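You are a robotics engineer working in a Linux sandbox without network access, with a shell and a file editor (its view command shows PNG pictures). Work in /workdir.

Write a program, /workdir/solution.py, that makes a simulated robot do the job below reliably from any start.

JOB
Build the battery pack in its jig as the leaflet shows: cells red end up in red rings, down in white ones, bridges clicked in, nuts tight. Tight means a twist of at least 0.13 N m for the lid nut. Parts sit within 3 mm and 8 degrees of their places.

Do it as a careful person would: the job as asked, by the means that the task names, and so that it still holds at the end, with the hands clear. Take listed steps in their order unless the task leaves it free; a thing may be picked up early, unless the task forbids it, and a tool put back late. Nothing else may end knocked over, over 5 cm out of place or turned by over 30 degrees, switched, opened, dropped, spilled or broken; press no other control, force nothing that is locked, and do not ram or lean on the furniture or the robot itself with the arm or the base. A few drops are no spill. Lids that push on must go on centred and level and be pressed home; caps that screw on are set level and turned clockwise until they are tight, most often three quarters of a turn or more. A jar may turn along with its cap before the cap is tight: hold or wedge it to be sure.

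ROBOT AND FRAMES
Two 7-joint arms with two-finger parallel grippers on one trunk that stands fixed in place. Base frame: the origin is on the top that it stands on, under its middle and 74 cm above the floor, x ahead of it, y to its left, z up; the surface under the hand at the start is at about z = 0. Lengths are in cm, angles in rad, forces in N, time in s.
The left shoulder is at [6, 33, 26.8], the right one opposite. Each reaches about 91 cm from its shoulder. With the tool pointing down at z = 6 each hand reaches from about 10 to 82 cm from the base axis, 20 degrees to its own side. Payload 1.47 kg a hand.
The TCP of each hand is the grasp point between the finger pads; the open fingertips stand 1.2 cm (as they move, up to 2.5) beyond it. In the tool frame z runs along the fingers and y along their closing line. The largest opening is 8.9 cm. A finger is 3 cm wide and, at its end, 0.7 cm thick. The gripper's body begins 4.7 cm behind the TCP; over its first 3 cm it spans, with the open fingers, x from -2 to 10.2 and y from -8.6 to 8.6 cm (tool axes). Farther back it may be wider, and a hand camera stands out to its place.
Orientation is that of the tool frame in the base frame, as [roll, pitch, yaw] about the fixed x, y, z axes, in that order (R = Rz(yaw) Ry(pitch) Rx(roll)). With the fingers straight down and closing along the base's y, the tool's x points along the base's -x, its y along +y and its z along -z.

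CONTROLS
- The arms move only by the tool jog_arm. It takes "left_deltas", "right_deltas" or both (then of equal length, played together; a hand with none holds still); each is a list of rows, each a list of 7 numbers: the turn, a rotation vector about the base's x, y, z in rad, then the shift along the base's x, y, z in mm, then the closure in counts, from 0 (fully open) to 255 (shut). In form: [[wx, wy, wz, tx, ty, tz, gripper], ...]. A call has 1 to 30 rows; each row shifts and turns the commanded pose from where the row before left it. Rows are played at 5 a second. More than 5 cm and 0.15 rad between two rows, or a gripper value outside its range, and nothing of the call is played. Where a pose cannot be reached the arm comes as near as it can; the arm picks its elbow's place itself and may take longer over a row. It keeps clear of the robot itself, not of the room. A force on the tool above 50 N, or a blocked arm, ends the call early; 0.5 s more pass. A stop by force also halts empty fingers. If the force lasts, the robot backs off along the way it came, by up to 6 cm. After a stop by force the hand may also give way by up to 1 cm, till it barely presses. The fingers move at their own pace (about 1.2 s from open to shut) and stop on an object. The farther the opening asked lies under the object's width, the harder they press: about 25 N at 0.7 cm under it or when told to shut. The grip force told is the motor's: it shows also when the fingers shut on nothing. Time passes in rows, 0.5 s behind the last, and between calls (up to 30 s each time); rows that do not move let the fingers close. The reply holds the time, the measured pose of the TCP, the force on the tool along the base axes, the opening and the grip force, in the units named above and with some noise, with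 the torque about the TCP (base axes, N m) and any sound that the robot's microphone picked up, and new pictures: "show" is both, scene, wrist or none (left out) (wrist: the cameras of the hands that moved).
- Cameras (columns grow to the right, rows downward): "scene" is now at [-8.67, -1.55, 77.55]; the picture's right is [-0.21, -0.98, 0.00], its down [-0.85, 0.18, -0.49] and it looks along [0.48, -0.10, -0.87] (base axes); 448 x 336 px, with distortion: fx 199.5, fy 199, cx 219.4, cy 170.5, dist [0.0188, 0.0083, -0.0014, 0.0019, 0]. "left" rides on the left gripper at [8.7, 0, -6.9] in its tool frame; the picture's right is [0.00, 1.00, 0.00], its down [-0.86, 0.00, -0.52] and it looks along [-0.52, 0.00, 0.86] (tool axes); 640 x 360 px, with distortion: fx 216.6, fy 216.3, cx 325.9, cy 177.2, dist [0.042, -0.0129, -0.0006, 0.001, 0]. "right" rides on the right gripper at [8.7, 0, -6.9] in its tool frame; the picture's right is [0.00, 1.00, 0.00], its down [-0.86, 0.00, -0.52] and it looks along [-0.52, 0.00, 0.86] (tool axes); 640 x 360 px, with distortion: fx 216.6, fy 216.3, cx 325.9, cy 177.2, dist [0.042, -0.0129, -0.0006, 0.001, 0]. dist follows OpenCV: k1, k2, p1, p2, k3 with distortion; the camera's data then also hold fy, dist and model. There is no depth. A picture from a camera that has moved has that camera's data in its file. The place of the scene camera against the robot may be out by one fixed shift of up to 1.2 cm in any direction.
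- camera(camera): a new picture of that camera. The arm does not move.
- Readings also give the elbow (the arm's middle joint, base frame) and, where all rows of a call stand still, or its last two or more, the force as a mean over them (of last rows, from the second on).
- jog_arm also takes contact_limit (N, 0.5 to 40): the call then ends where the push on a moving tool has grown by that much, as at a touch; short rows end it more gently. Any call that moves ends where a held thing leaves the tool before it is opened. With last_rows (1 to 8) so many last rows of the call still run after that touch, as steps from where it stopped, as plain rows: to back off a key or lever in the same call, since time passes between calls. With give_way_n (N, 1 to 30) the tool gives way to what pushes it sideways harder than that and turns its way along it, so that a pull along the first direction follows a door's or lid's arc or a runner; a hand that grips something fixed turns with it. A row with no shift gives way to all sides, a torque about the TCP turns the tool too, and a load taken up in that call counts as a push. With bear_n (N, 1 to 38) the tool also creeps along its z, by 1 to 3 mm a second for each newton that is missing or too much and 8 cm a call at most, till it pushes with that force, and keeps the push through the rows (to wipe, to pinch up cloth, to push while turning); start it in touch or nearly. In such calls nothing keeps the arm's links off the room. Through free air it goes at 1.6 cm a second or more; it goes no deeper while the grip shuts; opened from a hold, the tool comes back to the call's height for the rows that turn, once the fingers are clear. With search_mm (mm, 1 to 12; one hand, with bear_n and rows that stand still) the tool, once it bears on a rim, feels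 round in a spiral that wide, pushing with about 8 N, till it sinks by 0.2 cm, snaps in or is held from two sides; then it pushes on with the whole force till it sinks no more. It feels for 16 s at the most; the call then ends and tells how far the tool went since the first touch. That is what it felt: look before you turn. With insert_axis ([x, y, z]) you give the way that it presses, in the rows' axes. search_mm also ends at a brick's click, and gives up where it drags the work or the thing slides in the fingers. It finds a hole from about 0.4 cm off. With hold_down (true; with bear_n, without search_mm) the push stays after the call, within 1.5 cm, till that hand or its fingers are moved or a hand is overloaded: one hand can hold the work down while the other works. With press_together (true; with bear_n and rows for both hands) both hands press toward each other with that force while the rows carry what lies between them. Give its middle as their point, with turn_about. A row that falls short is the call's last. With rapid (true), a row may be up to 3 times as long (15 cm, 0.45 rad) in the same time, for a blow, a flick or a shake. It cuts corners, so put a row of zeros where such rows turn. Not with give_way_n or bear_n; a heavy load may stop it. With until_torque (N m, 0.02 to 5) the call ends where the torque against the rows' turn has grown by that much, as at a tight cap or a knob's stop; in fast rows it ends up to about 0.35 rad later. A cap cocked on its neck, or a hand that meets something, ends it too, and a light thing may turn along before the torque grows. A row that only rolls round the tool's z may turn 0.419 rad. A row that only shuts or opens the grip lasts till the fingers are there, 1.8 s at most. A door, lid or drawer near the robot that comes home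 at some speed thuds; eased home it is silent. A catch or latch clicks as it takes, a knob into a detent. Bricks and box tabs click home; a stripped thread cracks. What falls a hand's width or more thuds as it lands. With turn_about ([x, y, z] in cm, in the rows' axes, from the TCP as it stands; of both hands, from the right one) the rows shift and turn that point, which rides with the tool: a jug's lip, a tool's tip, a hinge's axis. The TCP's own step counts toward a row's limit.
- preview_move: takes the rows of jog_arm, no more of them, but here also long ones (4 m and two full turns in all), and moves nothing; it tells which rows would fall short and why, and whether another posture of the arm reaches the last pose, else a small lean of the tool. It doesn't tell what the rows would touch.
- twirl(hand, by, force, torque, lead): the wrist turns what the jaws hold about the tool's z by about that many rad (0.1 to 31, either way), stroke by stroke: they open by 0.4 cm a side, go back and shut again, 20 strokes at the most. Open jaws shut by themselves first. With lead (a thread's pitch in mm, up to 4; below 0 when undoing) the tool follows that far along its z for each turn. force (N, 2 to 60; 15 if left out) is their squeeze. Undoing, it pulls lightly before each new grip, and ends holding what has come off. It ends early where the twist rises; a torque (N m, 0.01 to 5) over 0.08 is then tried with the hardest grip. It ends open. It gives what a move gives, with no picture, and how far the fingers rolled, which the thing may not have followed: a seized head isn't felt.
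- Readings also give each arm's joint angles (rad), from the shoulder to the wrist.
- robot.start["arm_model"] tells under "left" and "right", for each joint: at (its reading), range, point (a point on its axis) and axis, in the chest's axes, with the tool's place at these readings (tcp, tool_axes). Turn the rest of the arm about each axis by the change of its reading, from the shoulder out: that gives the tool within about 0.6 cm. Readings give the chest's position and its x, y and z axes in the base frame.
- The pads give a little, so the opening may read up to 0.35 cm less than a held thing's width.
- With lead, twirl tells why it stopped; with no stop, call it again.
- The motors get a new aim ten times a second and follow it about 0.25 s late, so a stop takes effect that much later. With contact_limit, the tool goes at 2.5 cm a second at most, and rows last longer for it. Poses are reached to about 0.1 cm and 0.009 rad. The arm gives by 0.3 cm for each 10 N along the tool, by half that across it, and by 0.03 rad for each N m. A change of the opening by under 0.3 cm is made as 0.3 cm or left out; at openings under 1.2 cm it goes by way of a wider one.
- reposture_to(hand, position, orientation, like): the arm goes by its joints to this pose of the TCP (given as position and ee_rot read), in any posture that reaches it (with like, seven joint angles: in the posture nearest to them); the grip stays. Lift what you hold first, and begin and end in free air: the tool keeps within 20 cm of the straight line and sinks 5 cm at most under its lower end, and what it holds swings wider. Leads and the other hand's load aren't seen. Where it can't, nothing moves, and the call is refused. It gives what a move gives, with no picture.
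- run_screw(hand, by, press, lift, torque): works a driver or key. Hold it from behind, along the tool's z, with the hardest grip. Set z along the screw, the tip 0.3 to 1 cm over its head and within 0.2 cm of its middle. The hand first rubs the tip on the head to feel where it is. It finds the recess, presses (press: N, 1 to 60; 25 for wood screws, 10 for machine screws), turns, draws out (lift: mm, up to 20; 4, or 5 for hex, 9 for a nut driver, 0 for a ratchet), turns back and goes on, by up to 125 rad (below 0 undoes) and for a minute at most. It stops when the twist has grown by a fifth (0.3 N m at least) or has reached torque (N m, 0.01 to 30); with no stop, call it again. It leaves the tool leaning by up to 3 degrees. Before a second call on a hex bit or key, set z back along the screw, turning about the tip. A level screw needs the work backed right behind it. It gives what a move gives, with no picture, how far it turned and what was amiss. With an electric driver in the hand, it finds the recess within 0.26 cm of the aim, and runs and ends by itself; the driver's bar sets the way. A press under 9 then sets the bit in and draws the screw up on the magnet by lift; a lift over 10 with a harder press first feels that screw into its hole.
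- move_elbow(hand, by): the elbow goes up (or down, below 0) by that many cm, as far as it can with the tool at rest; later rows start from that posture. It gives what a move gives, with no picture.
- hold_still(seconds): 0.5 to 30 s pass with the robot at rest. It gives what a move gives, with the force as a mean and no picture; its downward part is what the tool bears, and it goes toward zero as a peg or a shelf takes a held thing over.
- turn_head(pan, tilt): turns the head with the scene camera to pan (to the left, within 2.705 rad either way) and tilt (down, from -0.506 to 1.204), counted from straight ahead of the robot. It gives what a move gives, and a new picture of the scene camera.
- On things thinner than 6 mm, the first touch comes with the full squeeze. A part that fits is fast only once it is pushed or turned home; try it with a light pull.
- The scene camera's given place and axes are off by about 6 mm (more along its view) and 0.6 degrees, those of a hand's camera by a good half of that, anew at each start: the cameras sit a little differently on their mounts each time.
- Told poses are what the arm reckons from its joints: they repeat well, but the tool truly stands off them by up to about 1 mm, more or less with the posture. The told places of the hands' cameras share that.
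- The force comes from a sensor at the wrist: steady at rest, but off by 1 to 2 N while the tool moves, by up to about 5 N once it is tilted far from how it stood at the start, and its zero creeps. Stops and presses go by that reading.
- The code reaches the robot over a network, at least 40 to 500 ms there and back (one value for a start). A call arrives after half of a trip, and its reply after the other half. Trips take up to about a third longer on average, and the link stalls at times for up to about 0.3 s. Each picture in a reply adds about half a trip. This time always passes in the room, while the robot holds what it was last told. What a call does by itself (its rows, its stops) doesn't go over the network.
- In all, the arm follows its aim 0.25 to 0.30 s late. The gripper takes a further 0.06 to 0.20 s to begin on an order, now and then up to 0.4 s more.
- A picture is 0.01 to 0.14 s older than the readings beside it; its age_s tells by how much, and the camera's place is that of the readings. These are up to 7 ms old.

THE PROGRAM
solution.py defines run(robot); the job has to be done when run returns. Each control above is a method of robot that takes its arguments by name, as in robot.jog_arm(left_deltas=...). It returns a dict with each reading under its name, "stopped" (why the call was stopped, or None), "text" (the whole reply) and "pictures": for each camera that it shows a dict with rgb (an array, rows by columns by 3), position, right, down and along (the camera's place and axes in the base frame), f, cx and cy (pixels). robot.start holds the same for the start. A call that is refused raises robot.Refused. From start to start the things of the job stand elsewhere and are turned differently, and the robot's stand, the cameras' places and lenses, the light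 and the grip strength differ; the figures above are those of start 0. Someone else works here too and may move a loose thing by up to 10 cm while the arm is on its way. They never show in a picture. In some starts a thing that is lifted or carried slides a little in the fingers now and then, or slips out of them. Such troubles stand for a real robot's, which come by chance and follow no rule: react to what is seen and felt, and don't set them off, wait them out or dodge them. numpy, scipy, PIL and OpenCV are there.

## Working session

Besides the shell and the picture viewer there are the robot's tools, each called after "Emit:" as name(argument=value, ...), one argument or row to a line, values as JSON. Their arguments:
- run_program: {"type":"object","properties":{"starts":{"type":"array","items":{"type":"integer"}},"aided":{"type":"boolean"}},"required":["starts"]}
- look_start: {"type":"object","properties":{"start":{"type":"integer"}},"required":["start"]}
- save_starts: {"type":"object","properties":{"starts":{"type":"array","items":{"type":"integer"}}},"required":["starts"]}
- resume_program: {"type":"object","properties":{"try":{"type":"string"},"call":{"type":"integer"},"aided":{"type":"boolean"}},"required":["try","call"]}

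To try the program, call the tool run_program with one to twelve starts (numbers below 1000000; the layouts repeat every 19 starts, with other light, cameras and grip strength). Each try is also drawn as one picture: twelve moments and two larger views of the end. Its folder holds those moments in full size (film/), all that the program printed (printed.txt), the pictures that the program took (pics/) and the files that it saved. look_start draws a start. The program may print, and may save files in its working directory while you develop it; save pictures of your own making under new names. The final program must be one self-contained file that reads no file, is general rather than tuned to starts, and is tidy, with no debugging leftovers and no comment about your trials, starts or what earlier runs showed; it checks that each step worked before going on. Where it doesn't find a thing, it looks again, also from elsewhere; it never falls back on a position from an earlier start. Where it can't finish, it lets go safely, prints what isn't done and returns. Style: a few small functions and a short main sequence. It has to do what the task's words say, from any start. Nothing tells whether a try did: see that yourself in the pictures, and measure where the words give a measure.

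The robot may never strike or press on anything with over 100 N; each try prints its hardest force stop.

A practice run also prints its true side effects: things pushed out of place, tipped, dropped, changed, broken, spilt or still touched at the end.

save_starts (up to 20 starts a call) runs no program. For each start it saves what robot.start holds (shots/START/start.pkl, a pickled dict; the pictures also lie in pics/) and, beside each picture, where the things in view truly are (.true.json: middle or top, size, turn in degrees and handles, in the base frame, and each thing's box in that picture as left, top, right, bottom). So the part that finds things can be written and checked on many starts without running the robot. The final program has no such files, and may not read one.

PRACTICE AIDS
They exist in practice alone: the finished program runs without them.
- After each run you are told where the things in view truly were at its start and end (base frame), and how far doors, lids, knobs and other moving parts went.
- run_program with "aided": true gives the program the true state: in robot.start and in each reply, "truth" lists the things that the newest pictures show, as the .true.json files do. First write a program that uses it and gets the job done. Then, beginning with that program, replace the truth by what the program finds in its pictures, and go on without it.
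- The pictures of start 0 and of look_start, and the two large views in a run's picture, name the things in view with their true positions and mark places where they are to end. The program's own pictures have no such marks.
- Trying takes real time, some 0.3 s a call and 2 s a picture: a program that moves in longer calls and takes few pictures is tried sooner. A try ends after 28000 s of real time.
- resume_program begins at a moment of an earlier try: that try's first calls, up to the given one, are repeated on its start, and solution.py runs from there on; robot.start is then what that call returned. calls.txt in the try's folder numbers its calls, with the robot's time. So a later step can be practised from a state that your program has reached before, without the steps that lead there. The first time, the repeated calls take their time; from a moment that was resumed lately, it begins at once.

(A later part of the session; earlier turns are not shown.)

Emit:
run_program(
  starts=[104,110,112,111,97,98,1007,1011,1014,1015,1017,1019],
  aided=true,
)

```text
start 104: the program ran to its end; ended at 1003 s after 301 calls; force stops 0; side effects: none; picture: runs/020_start104/film.png
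truly, at the start (base frame, cm): pack cell middle [7.5, 18.0, 3.3], turned 131.0 degrees; pack cell middle [22.3, 12.5, 4.1], turned -90.0 degrees; pack cell middle [22.3, 8.0, 4.1], turned -90.0 degrees; pack cell middle [27.8, 17.0, 4.1], turned -90.0 degrees; pack cell middle [27.8, 12.5, 4.1], turned -90.0 degrees; pack cell middle [27.8, 8.0, 4.1], turned -90.0 degrees; upper cell holder middle [38.8, 12.8, 2.1], turned 83.0 degrees; protection board middle [26.8, -23.7, 2.7], turned 79.0 degrees; pack lid middle [38.4, -25.7, 1.5], turned 71.0 degrees; contact bridge middle [19.6, -9.7, 1.5], turned 12.0 degrees; contact bridge middle [1.3, -20.4, 0.7], turned -73.0 degrees; contact bridge middle [22.8, -3.2, 1.5], turned 174.0 degrees; lid nut middle [41.2, -7.1, 1.0], turned 5.0 degrees; lid nut middle [34.9, -5.5, 1.5], turned -101.0 degrees; battery pack leaflet middle [57.9, -9.0, 13.3], turned -90.0 degrees; lower cell holder middle [28.5, -4.5, 6.1], turned -90.0 degrees
truly, at the end (base frame, cm): pack cell middle [26.7, -7.1, 4.5], turned -108.0 degrees; pack cell middle [26.8, -1.9, 4.5], turned -105.0 degrees; pack cell middle [30.3, -7.1, 4.5], turned -105.0 degrees; upper cell holder middle [28.5, -4.6, 8.0], turned 90.0 degrees; protection board middle [28.5, -4.5, 10.3], turned -90.0 degrees; pack lid middle [28.5, -4.6, 10.1], turned -90.0 degrees; lid nut middle [28.4, -9.7, 11.5], turned 51.0 degrees; lid nut middle [28.5, 0.7, 11.5], turned -101.0 degrees; red work t-shirt middle [27.7, -51.2, 4.4], its own corners (two of the hem, then the upper outer ends) [[18.3, -52.0, 0.3], [28.7, -49.4, 0.2], [19.6, -63.7, 1.2], [20.9, -45.3, 0.1]], the middle of its top edge [38.6, -54.4, 0.4], 12% lying open; yellow bench cloth middle [48.8,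 64.5, 2.4], its own corners [[55.2, 67.3, 0.2], [55.7, 58.5, 2.1], [42.9, 57.1, 1.4], [55.3, 75.6, 0.1]], 17% lying open
Trying again: reposture_to was refused: it found no way there.
Trying again: reposture_to was refused: it found no way there.
Trying again: reposture_to was refused: it found no way there.
Trying again: reposture_to was refused: it found no way there.
Trying again: the nut is not where it was.
The pack is built.
real 2043 built 14

start 110: the program ran to its end; ended at 975 s after 294 calls; force stops 0; side effects: none; picture: runs/020_start110/film.png
truly, at the start (base frame, cm): pack cell middle [25.3, 15.5, 4.1], turned -46.0 degrees; pack cell middle [27.3, 7.5, 4.1], turned -90.0 degrees; pack cell middle [27.3, 3.0, 4.1], turned -90.0 degrees; pack cell middle [32.8, 12.0, 4.1], turned -90.0 degrees; pack cell middle [35.4, 7.2, 4.1], turned -84.0 degrees; pack cell middle [32.8, 3.0, 4.1], turned -90.0 degrees; upper cell holder middle [40.6, 17.6, 2.1], turned -93.0 degrees; protection board middle [32.8, -38.7, 1.9], turned 83.0 degrees; pack lid middle [44.0, -31.3, 1.5], turned 89.0 degrees; contact bridge middle [23.7, -36.9, 1.5], turned -103.0 degrees; contact bridge middle [15.3, -14.9, 0.7], turned 95.0 degrees; contact bridge middle [30.2, -26.1, 1.5], turned 17.0 degrees; lid nut middle [46.4, -9.6, 1.0], turned 65.0 degrees; lid nut middle [39.3, -13.3, 1.5], turned 9.0 degrees; battery pack leaflet middle [59.5, -11.4, 13.3], turned -89.0 degrees; lower cell holder middle [33.5, -9.5, 6.1], turned -90.0 degrees
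truly, at the end (base frame, cm): pack cell middle [31.8, -12.1, 4.4], turned -59.0 degrees; pack cell middle [35.3, -6.9, 4.5], turned -90.0 degrees; pack cell middle [35.3, -9.5, 4.4], turned -98.0 degrees; pack cell middle [35.3, -12.1, 4.4], turned -106.0 degrees; upper cell holder middle [33.6, -9.5, 8.0], turned -90.0 degrees; protection board middle [33.6, -9.5, 10.3], turned -90.0 degrees; pack lid middle [33.5, -9.5, 10.1], turned -90.0 degrees; contact bridge middle [33.6, -12.1, 8.4], turned 90.0 degrees; contact bridge middle [33.6, -9.5, 8.4], turned 90.0 degrees; contact bridge middle [33.6, -6.9, 8.4], turned 90.0 degrees; lid nut middle [33.5, -14.7, 11.5], turned -52.0 degrees; lid nut middle [33.5, -4.3, 11.5], turned -137.0 degrees; red work t-shirt middle [32.7, -56.2, 4.4], its own corners (two of the hem, then the upper outer ends) [[23.4, -57.0, 0.3], [33.7, -54.4, 0.2], [24.6, -68.7, 1.2], [25.9, -50.3, 0.1]], the middle of its top edge [43.6, -59.3, 0.4], 12% lying open
Trying again: the fingers missed the bridge.
The pack is built.
real 1950 built 14

start 112: the program ran to its end; ended at 1609 s after 382 calls; force stops 0; side effects: none; picture: runs/020_start112/film.png
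truly, at the start (base frame, cm): pack cell middle [14.4, 9.5, 3.3], turned 157.0 degrees; pack cell middle [27.3, 7.5, 4.1], turned -90.0 degrees; pack cell middle [27.3, 3.0, 4.1], turned -90.0 degrees; pack cell middle [32.8, 12.0, 4.1], turned -90.0 degrees; pack cell middle [32.8, 7.5, 4.1], turned -90.0 degrees; pack cell middle [32.8, 3.0, 4.1], turned -90.0 degrees; upper cell holder middle [40.6, 13.4, 2.1], turned 109.0 degrees; protection board middle [34.3, -26.5, 2.9], turned -90.0 degrees; pack lid middle [43.4, -32.5, 1.5], turned -80.0 degrees; contact bridge middle [24.9, -11.0, 1.5], turned -50.0 degrees; contact bridge middle [27.9, -32.3, 1.5], turned -45.0 degrees; contact bridge middle [19.3, -30.2, 0.7], turned -157.0 degrees; lid nut middle [39.6, -3.8, 1.5], turned 153.0 degrees; lid nut middle [41.4, -18.0, 1.5], turned 30.0 degrees; lower cell holder middle [33.5, -9.5, 6.1], turned -90.0 degrees; battery assembly jig middle [33.5, -9.5, 1.1], turned -90.0 degrees
truly, at the end (base frame, cm): pack cell middle [31.8, -12.2, 4.5], turned -109.0 degrees; pack cell middle [35.3, -12.2, 4.5], turned -109.0 degrees; upper cell holder middle [33.5, -9.6, 8.0], turned 90.0 degrees; protection board middle [34.3, -26.5, 2.9], turned -90.0 degrees; pack lid middle [43.4, -32.5, 1.5], turned -80.0 degrees; contact bridge middle [33.5, -9.6, 8.4], turned -90.0 degrees; contact bridge middle [33.5, -7.0, 8.4], turned -90.0 degrees; contact bridge middle [19.3, -30.2, 0.7], turned -157.0 degrees; lid nut middle [41.4, -18.0, 1.5], turned 30.0 degrees; red work t-shirt middle [32.7, -56.2, 4.4], its own corners (two of the hem, then the upper outer ends) [[23.3, -57.0, 0.3], [33.7, -54.4, 0.2], [24.6, -68.7, 1.2], [25.9, -50.3, 0.1]], the middle of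 its top edge [43.6, -59.4, 0.4], 12% lying open
Trying again: there is no way to take the bridge.
Trying again: there is no way to take the bridge.
Trying again: there is no way to take the bridge.
Trying again: no bridge was found.
Trying again: no bridge was found.
Trying again: no bridge was found.
Trying again: no bridge was found.
Trying again: no bridge was found.
Trying again: no bridge was found.
Trying again: no bridge was found.
Trying again: no bridge was found.
Trying again: no bridge was found.
Trying again: no bridge was found.
Stopped because the bridge could not be fitted. Not done: lid, board, bridge, nut, tightening the nuts.
real 2404 built 9

start 111: the program ran to its end; ended at 875 s after 267 calls; force stops 0; side effects: none; picture: runs/020_start111/film.png
truly, at the start (base frame, cm): pack cell middle [20.0, 26.6, 4.1], turned -64.0 degrees; pack cell middle [22.3, 22.5, 4.1], turned -90.0 degrees; pack cell middle [22.3, 18.0, 4.1], turned -90.0 degrees; pack cell middle [27.8, 27.0, 4.1], turned -90.0 degrees; pack cell middle [27.8, 22.5, 4.1], turned -90.0 degrees; pack cell middle [27.8, 18.0, 4.1], turned -90.0 degrees; upper cell holder middle [15.8, 11.2, 2.0], turned -171.0 degrees; protection board middle [29.3, -16.6, 2.8], turned -91.0 degrees; pack lid middle [36.5, -11.5, 1.5], turned -90.0 degrees; contact bridge middle [14.7, -13.9, 0.7], turned 19.0 degrees; contact bridge middle [25.9, -6.6, 1.5], turned -60.0 degrees; contact bridge middle [18.7, -20.3, 1.5], turned -41.0 degrees; lid nut middle [40.3, 8.1, 1.5], turned -93.0 degrees; lid nut middle [36.7, 2.9, 1.5], turned -90.0 degrees; battery pack leaflet middle [57.2, 4.4, 13.3], turned -93.0 degrees; lower cell holder middle [28.5, 5.5, 6.1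], turned -90.0 degrees
truly, at the end (base frame, cm): pack cell middle [26.8, 2.9, 4.4], turned 61.0 degrees; pack cell middle [30.3, 2.9, 4.4], turned 13.0 degrees; upper cell holder middle [28.6, 5.5, 8.0], turned -90.0 degrees; protection board middle [28.6, 5.5, 10.3], turned -90.0 degrees; pack lid middle [28.6, 5.4, 10.1], turned -90.0 degrees; contact bridge middle [28.6, 2.9, 8.4], turned 90.0 degrees; lid nut middle [28.5, 10.7, 11.5], turned 19.0 degrees; lid nut middle [28.5, 0.3, 11.5], turned 149.0 degrees; red work t-shirt middle [27.7, -41.2, 4.4], its own corners (two of the hem, then the upper outer ends) [[18.3, -42.0, 0.3], [28.7, -39.4, 0.2], [19.6, -53.7, 1.2], [20.9, -35.3, 0.1]], the middle of its top edge [38.6, -44.4, 0.4], 12% lying open; yellow bench cloth middle [48.8, 74.5, 2.4], its own corners [[55.2, 77.3, 0.2], [55.7, 68.5, 2.1], [42.9, 67.1, 1.4], [55.3, 85.6, 0.1]], 17% lying open
The pack is built.
real 1838 built 14

start 97: the program ran to its end; ended at 1042 s after 292 calls; force stops 0; side effects: none; picture: runs/020_start97/film.png
truly, at the start (base frame, cm): pack cell middle [19.0, 24.9, 0.9], turned 0.0 degrees; pack cell middle [22.3, 7.5, 4.1], turned -90.0 degrees; pack cell middle [22.3, 3.0, 4.1], turned -90.0 degrees; pack cell middle [27.8, 12.0, 4.1], turned -90.0 degrees; pack cell middle [27.8, 7.5, 4.1], turned -90.0 degrees; pack cell middle [27.8, 3.0, 4.1], turned -90.0 degrees; upper cell holder middle [37.4, 18.3, 2.1], turned -98.0 degrees; protection board middle [29.5, -38.3, 1.9], turned 93.0 degrees; pack lid middle [36.5, -26.5, 1.5], turned -90.0 degrees; contact bridge middle [19.9, -22.8, 1.5], turned -166.0 degrees; contact bridge middle [8.8, -13.7, 0.7], turned 134.0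 degrees; contact bridge middle [24.4, -37.0, 1.5], turned 77.0 degrees; lid nut middle [34.6, -1.2, 1.5], turned -77.0 degrees; lid nut middle [35.1, -16.2, 1.5], turned -151.0 degrees; battery pack leaflet middle [55.8, -6.2, 13.3], turned -97.0 degrees; lower cell holder middle [28.5, -9.5, 6.1], turned -90.0 degrees
truly, at the end (base frame, cm): pack cell middle [30.3, -12.1, 4.4], turned -103.0 degrees; upper cell holder middle [28.6, -9.5, 8.0], turned -90.0 degrees; protection board middle [28.6, -9.5, 10.3], turned -90.0 degrees; pack lid middle [28.6, -9.4, 10.1], turned -90.0 degrees; lid nut middle [28.5, -14.7, 11.5], turned 152.0 degrees; lid nut middle [28.5, -4.3, 11.5], turned 4.0 degrees; red work t-shirt middle [27.7, -56.2, 4.4], its own corners (two of the hem, then the upper outer ends) [[18.3, -57.0, 0.3], [28.7, -54.4, 0.2], [19.6, -68.7, 1.2], [20.9, -50.3, 0.1]], the middle of its top edge [38.6, -59.4, 0.4], 12% lying open; yellow bench cloth middle [48.8, 59.5, 2.4], its own corners [[55.2, 62.3, 0.2], [55.7, 53.5, 2.1], [42.9, 52.1, 1.4], [55.3, 70.6, 0.1]], 17% lying open
Trying again: a bridge did not click in.
Trying again: reposture_to was refused: it found no way there.
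The pack is built.
real 2015 built 14

start 98: the program ran to its end; ended at 1777 s after 545 calls; force stops 0; side effects: none; picture: runs/020_start98/film.png
truly, at the start (base frame, cm): pack cell middle [11.5, 19.0, 0.9], turned 89.0 degrees; pack cell middle [22.3, 12.5, 4.1], turned -90.0 degrees; pack cell middle [22.3, 8.0, 4.1], turned -90.0 degrees; pack cell middle [27.8, 17.0, 4.1], turned -90.0 degrees; pack cell middle [27.8, 12.5, 4.1], turned -90.0 degrees; pack cell middle [27.8, 8.0, 4.1], turned -90.0 degrees; upper cell holder middle [33.8, 16.3, 2.1], turned 87.0 degrees; protection board middle [29.0, -20.2, 2.5], turned 15.0 degrees; pack lid middle [36.5, -30.9, 1.4], turned -91.0 degrees; contact bridge middle [21.8, -29.3, 1.5], turned -16.0 degrees; contact bridge middle [17.4, -11.5, 1.3], turned -87.0 degrees; contact bridge middle [22.4, -1.5, 1.5], turned 27.0 degrees; lid nut middle [38.1, -11.2, 1.5], turned -26.0 degrees; lid nut middle [34.3, -2.7, 1.5], turned 159.0 degrees; battery pack leaflet middle [54.5, -1.7, 13.3], turned -85.0 degrees; lower cell holder middle [28.5, -4.5, 6.1], turned -90.0 degrees
truly, at the end (base frame, cm): pack cell middle [26.8, -7.0, 4.5], turned -105.0 degrees; pack cell middle [30.3, -1.8, 4.5], turned -89.0 degrees; pack cell middle [26.8, -4.4, 4.5], turned -106.0 degrees; pack cell middle [26.8, -1.8, 4.5], turned -105.0 degrees; upper cell holder middle [28.6, -4.4, 8.0], turned 90.0 degrees; protection board middle [29.0, -20.2, 2.5], turned 15.0 degrees; pack lid middle [36.5, -30.9, 1.4], turned -91.0 degrees; contact bridge middle [30.2, -3.3, 8.8], turned 87.0 degrees; contact bridge middle [28.6, -1.8, 8.4], turned -91.0 degrees; contact bridge middle [28.7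, -5.0, 8.8], turned -90.0 degrees; lid nut middle [38.1, -11.2, 1.5], turned -26.0 degrees; lid nut middle [34.3, -2.7, 1.5], turned 159.0 degrees; red work t-shirt middle [27.7, -51.2, 4.4], its own corners (two of the hem, then the upper outer ends) [[18.3, -52.0, 0.3], [28.7, -49.4, 0.2], [19.6, -63.7, 1.2], [20.9, -45.3, 0.1]], the middle of its top edge [38.6, -54.4, 0.4], 12% lying open; yellow bench cloth middle [48.8, 64.5, 2.4], its own corners [[55.2, 67.3, 0.2], [55.7, 58.5, 2.1], [42.9, 57.1, 1.4], [55.3, 75.6, 0.1]], 17% lying open
Trying again: a bridge did not click in.
Trying again: stopped in row 3 (right hand): the force on the tool changed by as much as was asked.
Trying again: stopped in row 3 (right hand): the force on the tool changed by as much as was asked.
Trying again: stopped in row 3 (right hand): the force on the tool changed by as much as was asked.
Trying again: stopped in row 3 (right hand): the force on the tool changed by as much as was asked.
Trying again: stopped in row 3 (right hand): the force on the tool changed by as much as was asked.
Trying again: stopped in row 3 (right hand): the force on the tool changed by as much as was asked.
Trying again: stopped in row 3 (right hand): the force on the tool changed by as much as was asked.
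Trying again: stopped in row 3 (right hand): the force on the tool changed by as much as was asked.
Trying again: stopped in row 3 (right hand): the force on the tool changed by as much as was asked.
Trying again: stopped in row 3 (right hand): the force on the tool changed by as much as was asked.
Trying again: a bridge did not click in.
Stopped because the bridge could not be fitted. Not done: lid, board, bridge, nut, tightening the nuts.
real 2919 built 8

start 1007: the program ran to its end; ended at 1085 s after 322 calls; force stops 0; side effects: none; picture: runs/020_start1007/film.png
truly, at the start (base frame, cm): pack cell middle [25.2, 19.0, 4.1], turned 61.0 degrees; pack cell middle [27.3, 12.5, 4.1], turned -90.0 degrees; pack cell middle [27.3, 8.0, 4.1], turned -90.0 degrees; pack cell middle [32.8, 17.0, 4.1], turned -90.0 degrees; pack cell middle [32.8, 12.5, 4.1], turned -90.0 degrees; pack cell middle [32.8, 8.0, 4.1], turned -90.0 degrees; upper cell holder middle [39.0, 10.4, 2.1], turned 84.0 degrees; protection board middle [32.3, -31.1, 2.3], turned 76.0 degrees; pack lid middle [43.9, -20.8, 1.5], turned -101.0 degrees; contact bridge middle [31.2, -14.6, 1.5], turned -136.0 degrees; contact bridge middle [22.3, -10.8, 1.5], turned -168.0 degrees; contact bridge middle [24.0, -33.0, 1.5], turned -73.0 degrees; lid nut middle [45.4, -4.5, 1.5], turned -10.0 degrees; lid nut middle [41.7, -7.1, 1.5], turned -90.0 degrees; battery pack leaflet middle [60.8, -7.6, 13.3], turned -86.0 degrees; lower cell holder middle [33.5, -4.5, 6.1], turned -90.0 degrees
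truly, at the end (base frame, cm): pack cell middle [35.3, -4.5, 4.4], turned 20.0 degrees; pack cell middle [31.8, -7.2, 4.4], turned -106.0 degrees; pack cell middle [35.3, -2.0, 4.4], turned -90.0 degrees; pack cell middle [35.3, -7.2, 4.4], turned -104.0 degrees; upper cell holder middle [33.6, -4.6, 7.9], turned 90.0 degrees; protection board middle [33.6, -4.5, 10.3], turned -90.0 degrees; pack lid middle [33.6, -4.6, 10.1], turned -90.0 degrees; contact bridge middle [33.6, -4.6, 8.4], turned -90.0 degrees; contact bridge middle [33.6, -7.2, 8.4], turned -90.0 degrees; contact bridge middle [33.6, -2.0, 8.4], turned -90.0 degrees; lid nut middle [33.5, 0.6, 11.5], turned 106.0 degrees; lid nut middle [33.5, -9.8, 11.5], turned 145.0 degrees; red work t-shirt middle [32.7, -51.2, 4.4], its own corners (two of the hem, then the upper outer ends) [[23.3, -52.0, 0.3], [33.7, -49.4, 0.2], [24.6, -63.7, 1.2], [25.9, -45.3, 0.1]], the middle of its top edge [43.6, -54.4, 0.4], 12% lying open
Trying again: the held thing left the tool.
Trying again: a bridge did not click in.
Trying again: the held thing left the tool.
Trying again: a pose is out of reach.
Trying again: a pose is out of reach.
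Trying again: the held thing left the tool.
The pack is built.
real 2067 built 14

start 1011: the program ran to its end; ended at 1053 s after 287 calls; force stops 0; side effects: none; picture: runs/020_start1011/film.png
truly, at the start (base frame, cm): pack cell middle [21.8, 30.5, 4.1], turned -81.0 degrees; pack cell middle [22.3, 22.5, 4.1], turned -90.0 degrees; pack cell middle [22.3, 18.0, 4.1], turned -90.0 degrees; pack cell middle [27.8, 27.0, 4.1], turned -90.0 degrees; pack cell middle [27.8, 22.5, 4.1], turned -90.0 degrees; pack cell middle [27.8, 18.0, 4.1], turned -90.0 degrees; upper cell holder middle [35.7, 23.5, 2.1], turned -90.0 degrees; protection board middle [29.3, -11.5, 2.9], turned -90.0 degrees; pack lid middle [36.5, -11.5, 1.5], turned -90.0 degrees; contact bridge middle [16.0, -4.0, 1.2], turned -138.0 degrees; contact bridge middle [19.6, 2.9, 1.5], turned 178.0 degrees; contact bridge middle [15.7, -19.3, 1.2], turned 122.0 degrees; lid nut middle [34.9, 8.4, 1.5], turned 149.0 degrees; lid nut middle [34.8, -0.7, 1.5], turned 75.0 degrees; battery pack leaflet middle [57.3, 3.8, 13.3], turned -88.0 degrees; lower cell holder middle [28.5, 5.5, 6.1], turned -90.0 degrees
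truly, at the end (base frame, cm): pack cell middle [30.3, 5.5, 4.5], turned 20.0 degrees; pack cell middle [26.8, 3.0, 4.5], turned 0.0 degrees; pack cell middle [30.3, 3.0, 4.5], turned 2.0 degrees; pack cell middle [30.3, 8.1, 4.5], turned -122.0 degrees; pack cell middle [26.8, 8.1, 4.5], turned -120.0 degrees; pack cell middle [26.8, 5.6, 4.5], turned -132.0 degrees; upper cell holder middle [28.5, 5.5, 8.0], turned -90.0 degrees; protection board middle [29.3, -11.5, 2.9], turned -90.0 degrees; pack lid middle [36.5, -11.5, 1.5], turned -90.0 degrees; contact bridge middle [15.2, -6.9, 0.7], turned 170.0 degrees; contact bridge middle [28.5, 8.1, 8.4], turned 91.0 degrees; contact bridge middle [28.5, 5.5, 8.4], turned 90.0 degrees; lid nut middle [34.9, 8.4, 1.5], turned 149.0 degrees; lid nut middle [34.8, -0.7, 1.5], turned 75.0 degrees; red work t-shirt middle [27.7, -41.2, 4.4], its own corners (two of the hem, then the upper outer ends) [[18.4, -42.0, 0.3], [28.7, -39.4, 0.2], [19.6, -53.7, 1.2], [20.9, -35.3, 0.1]], the middle of its top edge [38.6, -44.4, 0.4], 12% lying open; yellow bench cloth middle [48.7, 74.5, 2.4], its own corners [[55.2, 77.3, 0.2], [55.7, 68.5, 2.1], [42.9, 67.1, 1.4], [55.3, 85.6, 0.1]], 17% lying open
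Trying again: the held thing left the tool.
Trying again: the cell is not where it was.
Trying again: the cell is not where it was.
Trying again: the cell is not where it was.
Trying again: the held thing left the tool.
Trying again: stopped in row 4 (left hand): the held thing left the tool.
Trying again: the held thing left the tool.
Stopped because the bridge could not be fitted. Not done: lid, board, bridge, nut, tightening the nuts.
real 1700 built 9

start 1014: the program ran to its end; ended at 1053 s after 269 calls; force stops 0; side effects: none; picture: runs/020_start1014/film.png
truly, at the start (base frame, cm): pack cell middle [22.6, 33.2, 4.1], turned 140.0 degrees; pack cell middle [27.3, 22.5, 4.1], turned -90.0 degrees; pack cell middle [27.3, 18.0, 4.1], turned -90.0 degrees; pack cell middle [32.8, 27.0, 4.1], turned -90.0 degrees; pack cell middle [32.8, 22.5, 4.1], turned -90.0 degrees; pack cell middle [32.8, 18.0, 4.1], turned -90.0 degrees; upper cell holder middle [40.5, 31.5, 2.1], turned -111.0 degrees; protection board middle [34.3, -11.5, 2.9], turned -90.0 degrees; pack lid middle [43.9, -8.8, 1.5], turned -101.0 degrees; contact bridge middle [25.5, -12.0, 1.5], turned 25.0 degrees; contact bridge middle [21.8, -20.8, 1.2], turned 55.0 degrees; contact bridge middle [16.0, 6.6, 0.7], turned 27.0 degrees; lid nut middle [47.2, 2.8, 0.7], turned 179.0 degrees; lid nut middle [41.7, 2.9, 1.5], turned -90.0 degrees; lower cell holder middle [33.5, 5.5, 6.1], turned -90.0 degrees; battery assembly jig middle [33.5, 5.5, 1.1], turned -90.0 degrees
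truly, at the end (base frame, cm): pack cell middle [31.8, 2.8, 4.4], turned -101.0 degrees; pack cell middle [31.8, 5.5, 4.5], turned -123.0 degrees; pack cell middle [31.8, 8.0, 4.5], turned -106.0 degrees; pack cell middle [35.3, 2.8, 4.4], turned -106.0 degrees; upper cell holder middle [33.6, 5.4, 8.0], turned -90.0 degrees; protection board middle [33.5, 5.4, 10.3], turned -90.0 degrees; pack lid middle [33.5, 5.4, 10.1], turned -90.0 degrees; lid nut middle [33.5, 0.3, 11.5], turned 56.0 degrees; lid nut middle [33.5, 10.7, 11.5], turned 71.0 degrees; red work t-shirt middle [32.7, -41.2, 4.4], its own corners (two of the hem, then the upper outer ends) [[23.4, -42.0, 0.3], [33.7, -39.4, 0.2], [24.6, -53.7, 1.2], [25.9, -35.3, 0.1]], the middle of its top edge [43.6, -44.3, 0.4], 12% lying open
Trying again: the held thing left the tool.
Trying again: the held thing left the tool.
The pack is built.
real 2086 built 14

start 1015: the program ran to its end; ended at 1697 s after 466 calls; force stops 0; side effects: none; picture: runs/020_start1015/film.png
truly, at the start (base frame, cm): pack cell middle [19.0, 9.5, 4.1], turned -30.0 degrees; pack cell middle [22.3, 2.5, 4.1], turned -90.0 degrees; pack cell middle [22.3, -2.0, 4.1], turned -90.0 degrees; pack cell middle [27.8, 7.0, 4.1], turned -90.0 degrees; pack cell middle [27.8, 2.5, 4.1], turned -90.0 degrees; pack cell middle [27.8, -2.0, 4.1], turned -90.0 degrees; upper cell holder middle [35.0, 13.8, 2.1], turned -165.0 degrees; protection board middle [29.3, -31.5, 2.9], turned -90.0 degrees; pack lid middle [38.7, -38.5, 1.5], turned 75.0 degrees; contact bridge middle [17.1, -18.6, 1.5], turned 14.0 degrees; contact bridge middle [20.1, -42.2, 1.5], turned -14.0 degrees; contact bridge middle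 [21.0, -29.7, 1.5], turned 83.0 degrees; lid nut middle [34.5, -9.0, 1.5], turned -169.0 degrees; lid nut middle [35.1, -15.3, 1.5], turned 140.0 degrees; battery pack leaflet middle [55.0, -7.0, 13.3], turned -86.0 degrees; lower cell holder middle [28.5, -14.5, 6.1], turned -90.0 degrees
truly, at the end (base frame, cm): pack cell middle [30.3, -14.5, 4.4], turned -101.0 degrees; pack cell middle [26.8, -17.0, 4.4], turned -89.0 degrees; pack cell middle [30.3, -11.9, 4.4], turned -104.0 degrees; pack cell middle [26.8, -14.4, 4.5], turned -118.0 degrees; pack cell middle [26.8, -11.9, 4.5], turned -107.0 degrees; pack cell middle [30.3, -17.0, 4.4], turned -89.0 degrees; upper cell holder middle [28.6, -14.4, 7.9], turned 90.0 degrees; protection board middle [28.6, -14.4, 10.3], turned -90.0 degrees; pack lid middle [28.6, -14.4, 10.1], turned -90.0 degrees; lid nut middle [28.5, -19.7, 11.5], turned 125.0 degrees; lid nut middle [28.5, -9.3, 11.5], turned -160.0 degrees; red work t-shirt middle [27.7, -61.2, 4.4], its own corners (two of the hem, then the upper outer ends) [[18.4, -62.0, 0.3], [28.7, -59.4, 0.2], [19.6, -73.7, 1.2], [20.9, -55.3, 0.1]], the middle of its top edge [38.6, -64.4, 0.4], 12% lying open
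Trying again: the held thing left the tool.
Trying again: stopped in row 3 (right hand): the force on the tool changed by as much as was asked.
Trying again: stopped in row 9 (right hand): the held thing left the tool.
Trying again: the held thing left the tool.
Trying again: stopped in row 24 (right hand): the held thing left the tool.
Trying again: the held thing left the tool.
Trying again: stopped in row 6 (left hand): the held thing left the tool.
Trying again: the fingers missed the nut.
The pack is built.
real 3026 built 14

start 1017: the program ran to its end; ended at 1696 s after 468 calls; force stops 0; side effects: none; picture: runs/020_start1017/film.png
truly, at the start (base frame, cm): pack cell middle [21.1, 23.9, 4.1], turned -75.0 degrees; pack cell middle [22.3, 12.5, 4.1], turned -90.0 degrees; pack cell middle [22.3, 8.0, 4.1], turned -90.0 degrees; pack cell middle [27.8, 17.0, 4.1], turned -90.0 degrees; pack cell middle [27.8, 12.5, 4.1], turned -90.0 degrees; pack cell middle [27.8, 8.0, 4.1], turned -90.0 degrees; upper cell holder middle [38.1, 23.0, 2.1], turned 166.0 degrees; protection board middle [28.0, -23.8, 2.9], turned 69.0 degrees; pack lid middle [37.7, -23.5, 1.5], turned -76.0 degrees; contact bridge middle [17.5, -26.5, 1.3], turned 109.0 degrees; contact bridge middle [6.9, -20.1, 0.7], turned -80.0 degrees; contact bridge middle [19.8, -5.2, 1.5], turned -103.0 degrees; lid nut middle [36.7, -1.9, 1.5], turned -90.0 degrees; lid nut middle [36.7, -7.1, 1.5], turned -90.0 degrees; battery pack leaflet middle [55.5, -5.1, 13.3], turned -90.0 degrees; lower cell holder middle [28.5, -4.5, 6.1], turned -90.0 degrees
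truly, at the end (base frame, cm): pack cell middle [26.8, -1.9, 4.4], turned -105.0 degrees; pack cell middle [26.8, -4.5, 4.4], turned -92.0 degrees; pack cell middle [26.8, -7.1, 4.4], turned -105.0 degrees; upper cell holder middle [28.5, -4.5, 7.9], turned 90.0 degrees; protection board middle [28.5, -4.5, 10.3], turned -91.0 degrees; pack lid middle [28.5, -4.5, 10.1], turned -90.0 degrees; contact bridge middle [28.5, -7.1, 8.4], turned -90.0 degrees; contact bridge middle [28.5, -4.5, 8.4], turned -90.0 degrees; contact bridge middle [28.6, -1.9, 8.4], turned -90.0 degrees; lid nut middle [28.5, -9.7, 11.5], turned 130.0 degrees; lid nut middle [28.5, 0.7, 11.5], turned -48.0 degrees; red work t-shirt middle [27.7, -51.2, 4.4], its own corners (two of the hem, then the upper outer ends) [[18.3, -52.0, 0.3], [28.7, -49.4, 0.2], [19.6, -63.7, 1.2], [20.9, -45.3, 0.1]], the middle of its top edge [38.6, -54.4, 0.4], 12% lying open; yellow bench cloth middle [48.8, 64.5, 2.4], its own corners [[55.2, 67.3, 0.2], [55.7, 58.5, 2.1], [42.9, 57.1, 1.4], [55.3, 75.6, 0.1]], 17% lying open
Trying again: the held thing left the tool.
Trying again: the cell is not where it was.
Trying again: the cell is not where it was.
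Trying again: the held thing left the tool.
Trying again: the held thing left the tool.
Trying again: the held thing left the tool.
Trying again: reposture_to was refused: it found no way there.
Trying again: reposture_to was refused: it found no way there.
Trying again: reposture_to was refused: it found no way there.
Trying again: reposture_to was refused: it found no way there.
Trying again: the held thing left the tool.
Trying again: the held thing left the tool.
The pack is built.
real 3023 built 14

start 1019: the program ran to its end; ended at 1677 s after 493 calls; force stops 0; side effects: none; picture: runs/020_start1019/film.png
truly, at the start (base frame, cm): pack cell middle [22.0, 18.2, 4.1], turned 107.0 degrees; pack cell middle [22.3, 7.5, 4.1], turned -90.0 degrees; pack cell middle [22.3, 3.0, 4.1], turned -90.0 degrees; pack cell middle [27.8, 12.0, 4.1], turned -90.0 degrees; pack cell middle [27.8, 7.5, 4.1], turned -90.0 degrees; pack cell middle [27.8, 3.0, 4.1], turned -90.0 degrees; upper cell holder middle [37.3, 9.2, 2.1], turned 115.0 degrees; protection board middle [29.3, -26.5, 2.9], turned -90.0 degrees; pack lid middle [38.3, -34.8, 1.5], turned 96.0 degrees; contact bridge middle [19.7, -36.9, 1.5], turned -138.0 degrees; contact bridge middle [19.8, -14.3, 1.5], turned 16.0 degrees; contact bridge middle [7.2, -7.5, 0.7], turned 27.0 degrees; lid nut middle [38.1, -19.6, 1.5], turned -75.0 degrees; lid nut middle [36.6, -25.7, 1.5], turned 165.0 degrees; battery pack leaflet middle [55.2, -21.1, 13.3], turned -88.0 degrees; lower cell holder middle [28.5, -9.5, 6.1], turned -90.0 degrees
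truly, at the end (base frame, cm): pack cell middle [26.8, -12.0, 4.4], turned 77.0 degrees; pack cell middle [30.3, -12.0, 4.4], turned 153.0 degrees; pack cell middle [30.3, -6.8, 4.4], turned -105.0 degrees; pack cell middle [30.3, -9.4, 4.4], turned 23.0 degrees; pack cell middle [26.8, -6.8, 4.5], turned -106.0 degrees; pack cell middle [26.8, -9.4, 4.5], turned -136.0 degrees; upper cell holder middle [28.6, -9.4, 7.9], turned 90.0 degrees; protection board middle [28.6, -9.4, 10.3], turned -90.0 degrees; pack lid middle [28.6, -9.4, 10.1], turned -90.0 degrees; lid nut middle [28.5, -4.2, 11.5], turned 65.0 degrees; lid nut middle [28.5, -14.6, 11.5], turned 68.0 degrees; battery pack leaflet middle [55.2, -21.1, 13.3], turned -88.0 degrees; red work t-shirt middle [27.7, -56.2, 4.4], its own corners (two of the hem, then the upper outer ends) [[18.4, -57.0, 0.3], [28.7, -54.4, 0.2], [19.6, -68.7, 1.2], [20.9, -50.3, 0.1]], the middle of its top edge [38.6, -59.4, 0.4], 12% lying open; yellow bench cloth middle [48.8, 59.5, 2.4], its own corners [[55.2, 62.3, 0.2], [55.7, 53.5, 2.1], [42.9, 52.1, 1.4], [55.3, 70.6, 0.1]], 17% lying open
Trying again: the held thing left the tool.
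Trying again: the held thing left the tool.
Trying again: the held thing left the tool.
Trying again: the held thing left the tool.
Trying again: there is no way to take the bridge.
Trying again: the held thing left the tool.
Trying again: stopped in row 9 (right hand): the held thing left the tool.
Trying again: stopped in row 8 (right hand): the held thing left the tool.
Trying again: the held thing left the tool.
Trying again: the held thing left the tool.
The pack is built.
real 2915 built 14
```

```bash
cd /workdir && cat lg.sh && ./lg.sh 020_start112 | tail -n +1 | grep -n "" | sed -n 1,400p | cut -c1-210 | grep -v "cell" | head -90
```

```text
#!/bin/bash
# lg.sh run [awk-range]
grep -v "   new \| spot " runs/$1/log.txt | sed 's/the force on the tool changed by as m[a-z ]*/TOUCH /; s/stopped in row [0-9]* ([a-z]* hand): //; s/jog_arm //; s/it sank and bears again, or is held from [a-z ]*first touch/SANK/; s/contact_limit/cl/; s/  */ /g' | cut -c1-170
1: 7.5 #2 left reposture_to {} None [26.43 64.83 40. ] F [-0.1 -0.2 -0.1] w 8.87
2: 22.4 #6 calibrate right True [33.51 -9.42] -89.86 [-0.06 0.15 -0.21] [ 0.11 0.03 -0.33]
3: 42.6 #11 left reposture_to {} None [26.4 -1.42 21.17] F [ 0.3 -0.4 -0.2] w 8.87
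4: 44.2 #12 calibrate left True [33.31 -9.46] -90.21 [-0.15 -0.05 0.12] [-0.39 -0.13 -0.15]
5: 44.2 #12 search
6: 70.3 #13 plan left cost 0.3 g0.0 w1.8 lean 0,0 yaw 45,45 from [27.15 7.59 4.05]
8: 86.1 #19 grip 1.81
10: 97.7 #24 line_up pack [33.31 -9.49] -90.19 0.73 resid [ 0.02 -0. ]
11: 101.3 #25 left {'cl': 6.3} TOUCH [31.72 -6.97 7.57] F [-0.3 0. 0.5] w 1.81
12: 101.3 #25 lower -0.05
13: 101.3 #25 lead_in True -0.05 [-0.3 0. 0.5]
15: 104.3 #27 plan left cost 0.4 g0.0 w1.8 lean 0,0 yaw 90,90 from [32.68 12.07 4.05]
17: 116.2 #31 grip 1.81
19: 127.3 #35 line_up pack [33.34 -9.49] -90.17 0.74 resid [-0.02 0.01]
20: 130.6 #36 left {'cl': 6.3} TOUCH [31.68 -9.53 7.6 ] F [ 0.2 -0.7 0.4] w 1.81
21: 130.6 #36 lower 0.02
22: 130.6 #36 lead_in True 0.02 [ 0.2 -0.7 0.4]
24: 133.8 #38 plan left cost 0.4 g0.0 w1.8 lean 0,0 yaw 105,90 from [32.66 7.57 4.05]
26: 144.3 #41 grip 1.84
28: 155.5 #45 line_up pack [33.36 -9.47] -90.19 0.74 resid [0.01 0. ]
29: 159.0 #46 left {'cl': 6.3} TOUCH [ 31.74 -12.08 7.62] F [-0.3 0.3 0.4] w 1.81
30: 159.0 #46 lower 0.01
31: 159.0 #46 lead_in True 0.01 [-0.3 0.3 0.4]
33: 162.2 #48 plan left cost 0.5 g0.0 w1.8 lean 0,0 yaw -16,-15 from [27.11 3.13 4.05]
35: 177.4 #54 grip 1.84
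37: 188.1 #58 line_up pack [33.3 -9.47] -90.08 0.77 resid [-0.01 -0.01]
38: 190.2 #59 left {'cl': 6.3} TOUCH [35.11 -6.91 8.63] F [-0.4 0. -0.6] w 1.84
39: 190.2 #59 lower 1.04
40: 192.0 #60 lead_in True -0.03 [-6.1 4.4 11.1]
42: 196.1 #62 plan left cost 1.9 g0.0 w1.8 lean 0,0 yaw -86,-90 from [14.34 9.56 3.25]
44: 207.2 #66 grip 1.81
46: 218.6 #70 line_up pack [33.31 -9.43] -90.07 0.69 resid [0.02 0.07]
47: 221.9 #71 left {'cl': 6.3} TOUCH [35.22 -9.47 7.62] F [-0.5 0. 0.1] w 1.81
48: 221.9 #71 lower -0.00
49: 221.9 #71 lead_in True -0.00 [-0.5 0. 0.1]
51: 225.1 #73 plan left cost 1.1 g0.0 w1.8 lean 0,0 yaw -75,-90 from [32.67 3.15 4.05]
53: 236.5 #77 grip 1.84
55: 248.1 #82 line_up pack [33.34 -9.42] -90.03 0.65 resid [-0.01 0. ]
56: 250.7 #83 left {'cl': 6.3} TOUCH [ 35.25 -12.11 9.51] F [-0.5 0. -0.6] w 1.81
57: 250.7 #83 lower 0.84
58: 252.5 #84 lead_in True -0.27 [-2.9 4.4 10.6]
60: 256.2 #86 plan left cost 1.3 g0.0 w6.05 lean 0,0 yaw -72,-90 from [40.49 13.43 2.05]
61: 259.8 #87 refresh True [0.1 0. ] [0.65, 0.66, 0.91, 0.9] upper holder [40.39 13.41 2.05] t0 y108.2 err [-0.21 0.01 -0.05] t0 y109.0
62: 266.9 #90 grip 6.08
63: 272.2 #92 inspect [0.03 0.16 0. ] [-0.01 -0.12 -0.05] [0.81, 0.81, 0.34, 0.29] upper holder [26.1 -9.51 14.98] t0 y90.0 err [-0.2 0.09 -0.02] t0 y90.0
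64: 276.3 #95 line_up pack [33.36 -9.49] -90.10 0.67 resid [0.02 0.03]
65: 283.1 #96 left {'cl': 6.3} TOUCH [33.55 -9.52 9.08] F [-0.8 0.1 0.4] w 6.08
66: 283.1 #96 lower 0.01
67: 283.1 #96 lead_in True 0.01 [-0.8 0.1 0.4]
68: 286.1 #98 SEATED True 0.84 0.99 upper holder [33.36 -9.49 7.95] t0 y-90.1 err [-0.14 0.01 -0.05] t0 y90.0
69: 286.1 #98 plan left cost 1.9 g0.0 w1.4 lean 0,0 yaw -134,180 from [ 27.96 -32.18 1.5 ]
70: 290.0 #99 refresh True [0.3 0. ] [0.67, 0.84, 0.86, 0.82] bridge [ 27.68 -32.28 1.5 ] t0 y45.8 err [-0.22 0.02 0. ] t0 y-45.0
71: 298.2 #104 grip 1.41
72: 303.7 #106 inspect [-0.02 0.06 0. ] [ 0.01 -0.61 0.06] [0.81, 0.84, 0.22, 0.19] bridge [33.32 -6.77 14.19] t0 y0.1 err [-0.08 0.03 -0.01] t1 y-90.0
73: 310.9 #111 line_up pack [33.37 -9.46] -90.51 0.71 resid [-0.04 -0.04]
74: 313.2 #112 left {'cl': 6.3} TOUCH [33.44 -7.04 11.23] F [-0.5 0. 0.3] w 1.41
75: 313.2 #112 lower 0.33
76: 315.0 #113 lead_in True 0.30 [-2.3 2.3 8.9]
77: 316.8 #114 left {'bear_n': 22} None heard: snap [33.53 -7.05 10.9 ] F [-5.4 8.7 22.1] w 1.41
78: 320.3 #116 SEATED True 0.95 0.96 bridge [33.39 -6.86 8.4 ] t0 y-0.5 err [-0.11 0.14 0. ] t0 y-90.0
79: 320.3 #116 plan left cost 1.6 g0.0 w1.4 lean 0,0 yaw -140,179 from [ 24.92 -10.91 1.5 ]
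80: 324.4 #117 refresh True [0.24 0.01] [0.71, 0.95, 0.87, 0.86] bridge [ 24.68 -10.94 1.5 ] t0 y39.8 err [-0.22 0.06 0. ] t0 y-50.0
81: 330.8 #120 grip 1.41
82: 335.8 #122 inspect [-0.02 0.09 -0. ] [ 0.02 -0.96 0.14] [0.81, 0.81, 0.2, 0.21] bridge [33.35 -9.37 14.23] t1 y-0.5 err [-0.15 0.13 0.03] t0 y-90.0
83: 342.1 #126 line_up pack [33.38 -9.49] -90.38 0.68 resid [-0.03 -0.02]
84: 344.5 #127 left {'cl': 6.3} TOUCH [33.38 -9.62 11.07] F [-0.6 0. 0.8] w 1.41
85: 344.5 #127 lower 0.15
86: 344.5 #127 lead_in True 0.15 [-0.6 0. 0.8]
87: 346.3 #128 left {'bear_n': 22} None heard: snap [33.41 -9.65 10.94] F [-5.6 8.5 21.8] w 1.41
88: 350.1 #130 SEATED True 0.95 0.94 bridge [33.38 -9.49 8.4 ] t0 y-0.4 err [-0.12 0.11 0. ] t0 y-90.0
89: 350.1 #130 plan None
90: 350.1 #130 plan None
91: 350.1 #130 plan_handover left cost 15.0 g8.7 w4.96 lean 15,86 yaw 1,-9 from [ 18.18 -30.22 0.7 ]
92: 356.9 #132 left reposture_to {} None [ 18.25 -30.21 21.29] F [-0.6 -0.1 -0.2] w 6.0
93: 358.9 #133 refresh False [0.86 0.43] [0.35, 0.55, 0.4, 0.56] bridge [ 18.83 -30.28 0.81] t163 y108.4 err [-0.47 -0.08 0.11] t180 y-157.0
94: 358.9 #133 plan None
95: 358.9 #133 plan None
96: 358.9 #133 plan_handover None
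97: 358.9 #133 plan None
98: 358.9 #133 attempt TROUBLE there is no way to take the bridge
99: 358.9 #133 recover
100: 361.3 #134 regain
101: 390.4 #140 SEATED False 0.06 0.03 bridge [ 33.36 -12.09 8.4 ] t0 y-0.4 err [-0.14 -2.49 0. ] t0 y-90.0
102: 390.4 #140 search
103: 390.4 #140 plan None
104: 390.4 #140 plan None
105: 390.4 #140 plan_handover None
106: 390.4 #140 plan None
107: 390.4 #140 attempt TROUBLE there is no way to take the bridge
108: 390.4 #140 recover
```

```bash
cd /workdir && grep -n "new bridge\|spot" runs/020_start112/log.txt | head -30; ./lg.sh 020_start112 | sed -n 108,135p; cat t33.py t35.py
```

```text
5:  44.2 #12 spot 6 missing ['bridge']
15:  44.2 #12    new bridge [ 27.96 -32.18   1.5 ] t0 y45.7
16:  44.2 #12    new bridge [ 24.92 -10.91   1.5 ] t0 y40.4
20:  70.3 #13 spot 1 missing []
21:  70.3 #13    new bridge [ 18.18 -30.22   0.7 ] t180 y91.3
118: 390.4 #140 spot 4 missing []
119: 390.4 #140    new bridge [ 19.13 -30.18   0.7 ] t180 y112.7
129: 425.7 #147 spot 4 missing []
130: 425.7 #147    new bridge [ 19.11 -30.14   0.7 ] t180 y113.0
140: 463.3 #154 spot 4 missing ['bridge']
143: 474.3 #157 spot 1 missing ['bridge']
144: 484.4 #159 spot 2 missing ['bridge']
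145: 494.6 #161 spot 3 missing ['bridge']
146: 506.8 #164 spot 3 missing ['bridge']
147: 513.9 #165 spot 3 missing ['bridge']
150: 526.0 #171 spot 3 missing ['bridge']
155: 556.9 #178 spot 4 missing ['bridge']
157: 566.4 #179 spot 1 missing ['bridge']
158: 576.7 #181 spot 2 missing ['bridge']
159: 587.5 #183 spot 3 missing ['bridge']
160: 598.9 #186 spot 3 missing ['bridge']
161: 605.5 #187 spot 3 missing ['bridge']
163: 624.2 #191 spot 3 missing ['bridge']
164: 635.3 #192 spot 3 missing ['bridge']
170: 673.1 #202 spot 4 missing ['bridge']
172: 681.5 #203 spot 1 missing ['bridge']
173: 691.4 #205 spot 2 missing ['bridge']
175: 700.8 #208 spot 3 missing ['bridge']
176: 713.3 #210 spot 3 missing ['bridge']
177: 730.1 #212 spot 3 missing ['bridge']
 390.4 #140 recover
 397.2 #141 regain
 425.7 #147 SEATED False 0.06 0.03 bridge [ 33.36 -12.09 8.4 ] t0 y-0.4 err [-0.14 -2.49 0. ] t0 y-90.0
 425.7 #147 search
 425.7 #147 plan None
 425.7 #147 plan None
 425.7 #147 plan_handover None
 425.7 #147 plan None
 425.7 #147 attempt TROUBLE there is no way to take the bridge
 425.7 #147 recover
 434.8 #148 regain
 463.3 #154 SEATED False 0.07 0.03 bridge [ 33.36 -12.09 8.4 ] t0 y-0.4 err [-0.14 -2.49 0. ] t0 y-90.0
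 463.3 #154 search
 472.7 #156 left reposture_to {} None [14.63 10.6 22.54] F [-1. -0.3 0.2] w 8.87
 519.8 #168 travel TROUBLE the arm fell short of a pose
 524.4 #170 left reposture_to {} None [31.91 34.43 22.56] F [-0.4 -0.2 -0.1] w 8.87
 526.0 #171 attempt TROUBLE no bridge was found
 526.0 #171 recover
 528.6 #172 regain
 556.9 #178 SEATED False 0.07 0.03 bridge [ 33.36 -12.09 8.4 ] t0 y-0.4 err [-0.14 -2.49 0. ] t0 y-90.0
 556.9 #178 search
 620.5 #190 left reposture_to {} None [26.43 64.8 39.97] F [-0.9 -0.3 0.1] w 8.87
 635.3 #192 attempt TROUBLE no bridge was found
 635.3 #192 recover
 642.0 #193 regain
 655.3 #197 right reposture_to {} None [ 20.86 -30.17 21.34] F [ 0. -0.1 -0.8] w 8.87
 673.1 #202 SEATED False 0.06 0.03 bridge [ 33.36 -12.09 8.4 ] t0 y-0.4 err [-0.14 -2.49 0. ] t0 y-90.0
 673.1 #202 search
"""t33 run kindname call.. : crops round the true place of a part of that kind that is not on the pack; merit of candidates"""
from off import *
import sys,glob,re
run,kn=sys.argv[1:3]; kind=KN[kn]; calls=[int(a) for a in sys.argv[3:]]
have=sorted(int(re.search(r'v(\d+)',f)[1]) for f in glob.glob(f'runs/{run}/v*.pkl')); have=[n for n in have if calls[0]<=n<=calls[-1]]
ims=[]
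for n in have:
    st,b,v=state(run,n); T=[t for t in st['truth'] or [] if t['name']==NAMES[kind] and not (len(sys.argv)<6 and norm(np.array(t['centre'])[:2]-b.pack[:2,3])<5.6 and abs(t['tilt']%180)<3)]
    for t in T:
        c=v.project(np.array([t['centre']],float))[0]; d=norm(v.camera[:3,3]-t['centre']); h=np.clip(kind.shape.radius*216/d*1.8,25,150); S=110/h
        print(n,t['centre'],'tilt',t['tilt'],'yaw',t['yaw'],f'd {d:.0f}')
        im=cv2.warpAffine(np.clip(v.rgb[:,:,::-1],0,255).astype('u1'),np.array([[-S,0,110+S*c[0]],[0,-S,110+S*c[1]]]),(220,220),flags=cv2.INTER_CUBIC); cv2.putText(im,str(n),(3,14),0,.5,(0,255,255),1); ims.append(im)
ims=ims[:8]
while len(ims)%4: ims.append(np.zeros_like(ims[0]))
cv2.imwrite('v/a.png',np.vstack([np.hstack(ims[i:i+4]) for i in range(0,len(ims),4)]))
"""t35 run:call ... : nearest part crop"""
from off import *
import sys
ims=[]
for a in sys.argv[1:]:
    run,n=a.split(':'); st,b,v=state(run,int(n)); p=nearest_part(b,st) if not st['load'] else Part(KN[st['load'][0]],st['tool']@st['load'][1]); t=true_of(st,p.kind,p.frame)
    c=v.project(np.array([t['centre']],float))[0]; d=norm(v.camera[:3,3]-t['centre']); h=np.clip(p.kind.shape.radius*216/d*1.25,25,150); S=120/h
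    im=cv2.warpAffine(np.clip(v.rgb[:,:,::-1],0,255).astype('u1'),np.array([[-S,0,120+S*c[0]],[0,-S,120+S*c[1]]]),(240,240),flags=cv2.INTER_CUBIC); cv2.putText(im,f"{n} t{t['tilt']}",(3,14),0,.5,(0,255,255),1); ims.append(im)
while len(ims)%4: ims.append(np.zeros_like(ims[0]))
cv2.imwrite('v/a.png',np.vstack([np.hstack(ims[i:i+4]) for i in range(0,len(ims),4)]))
```

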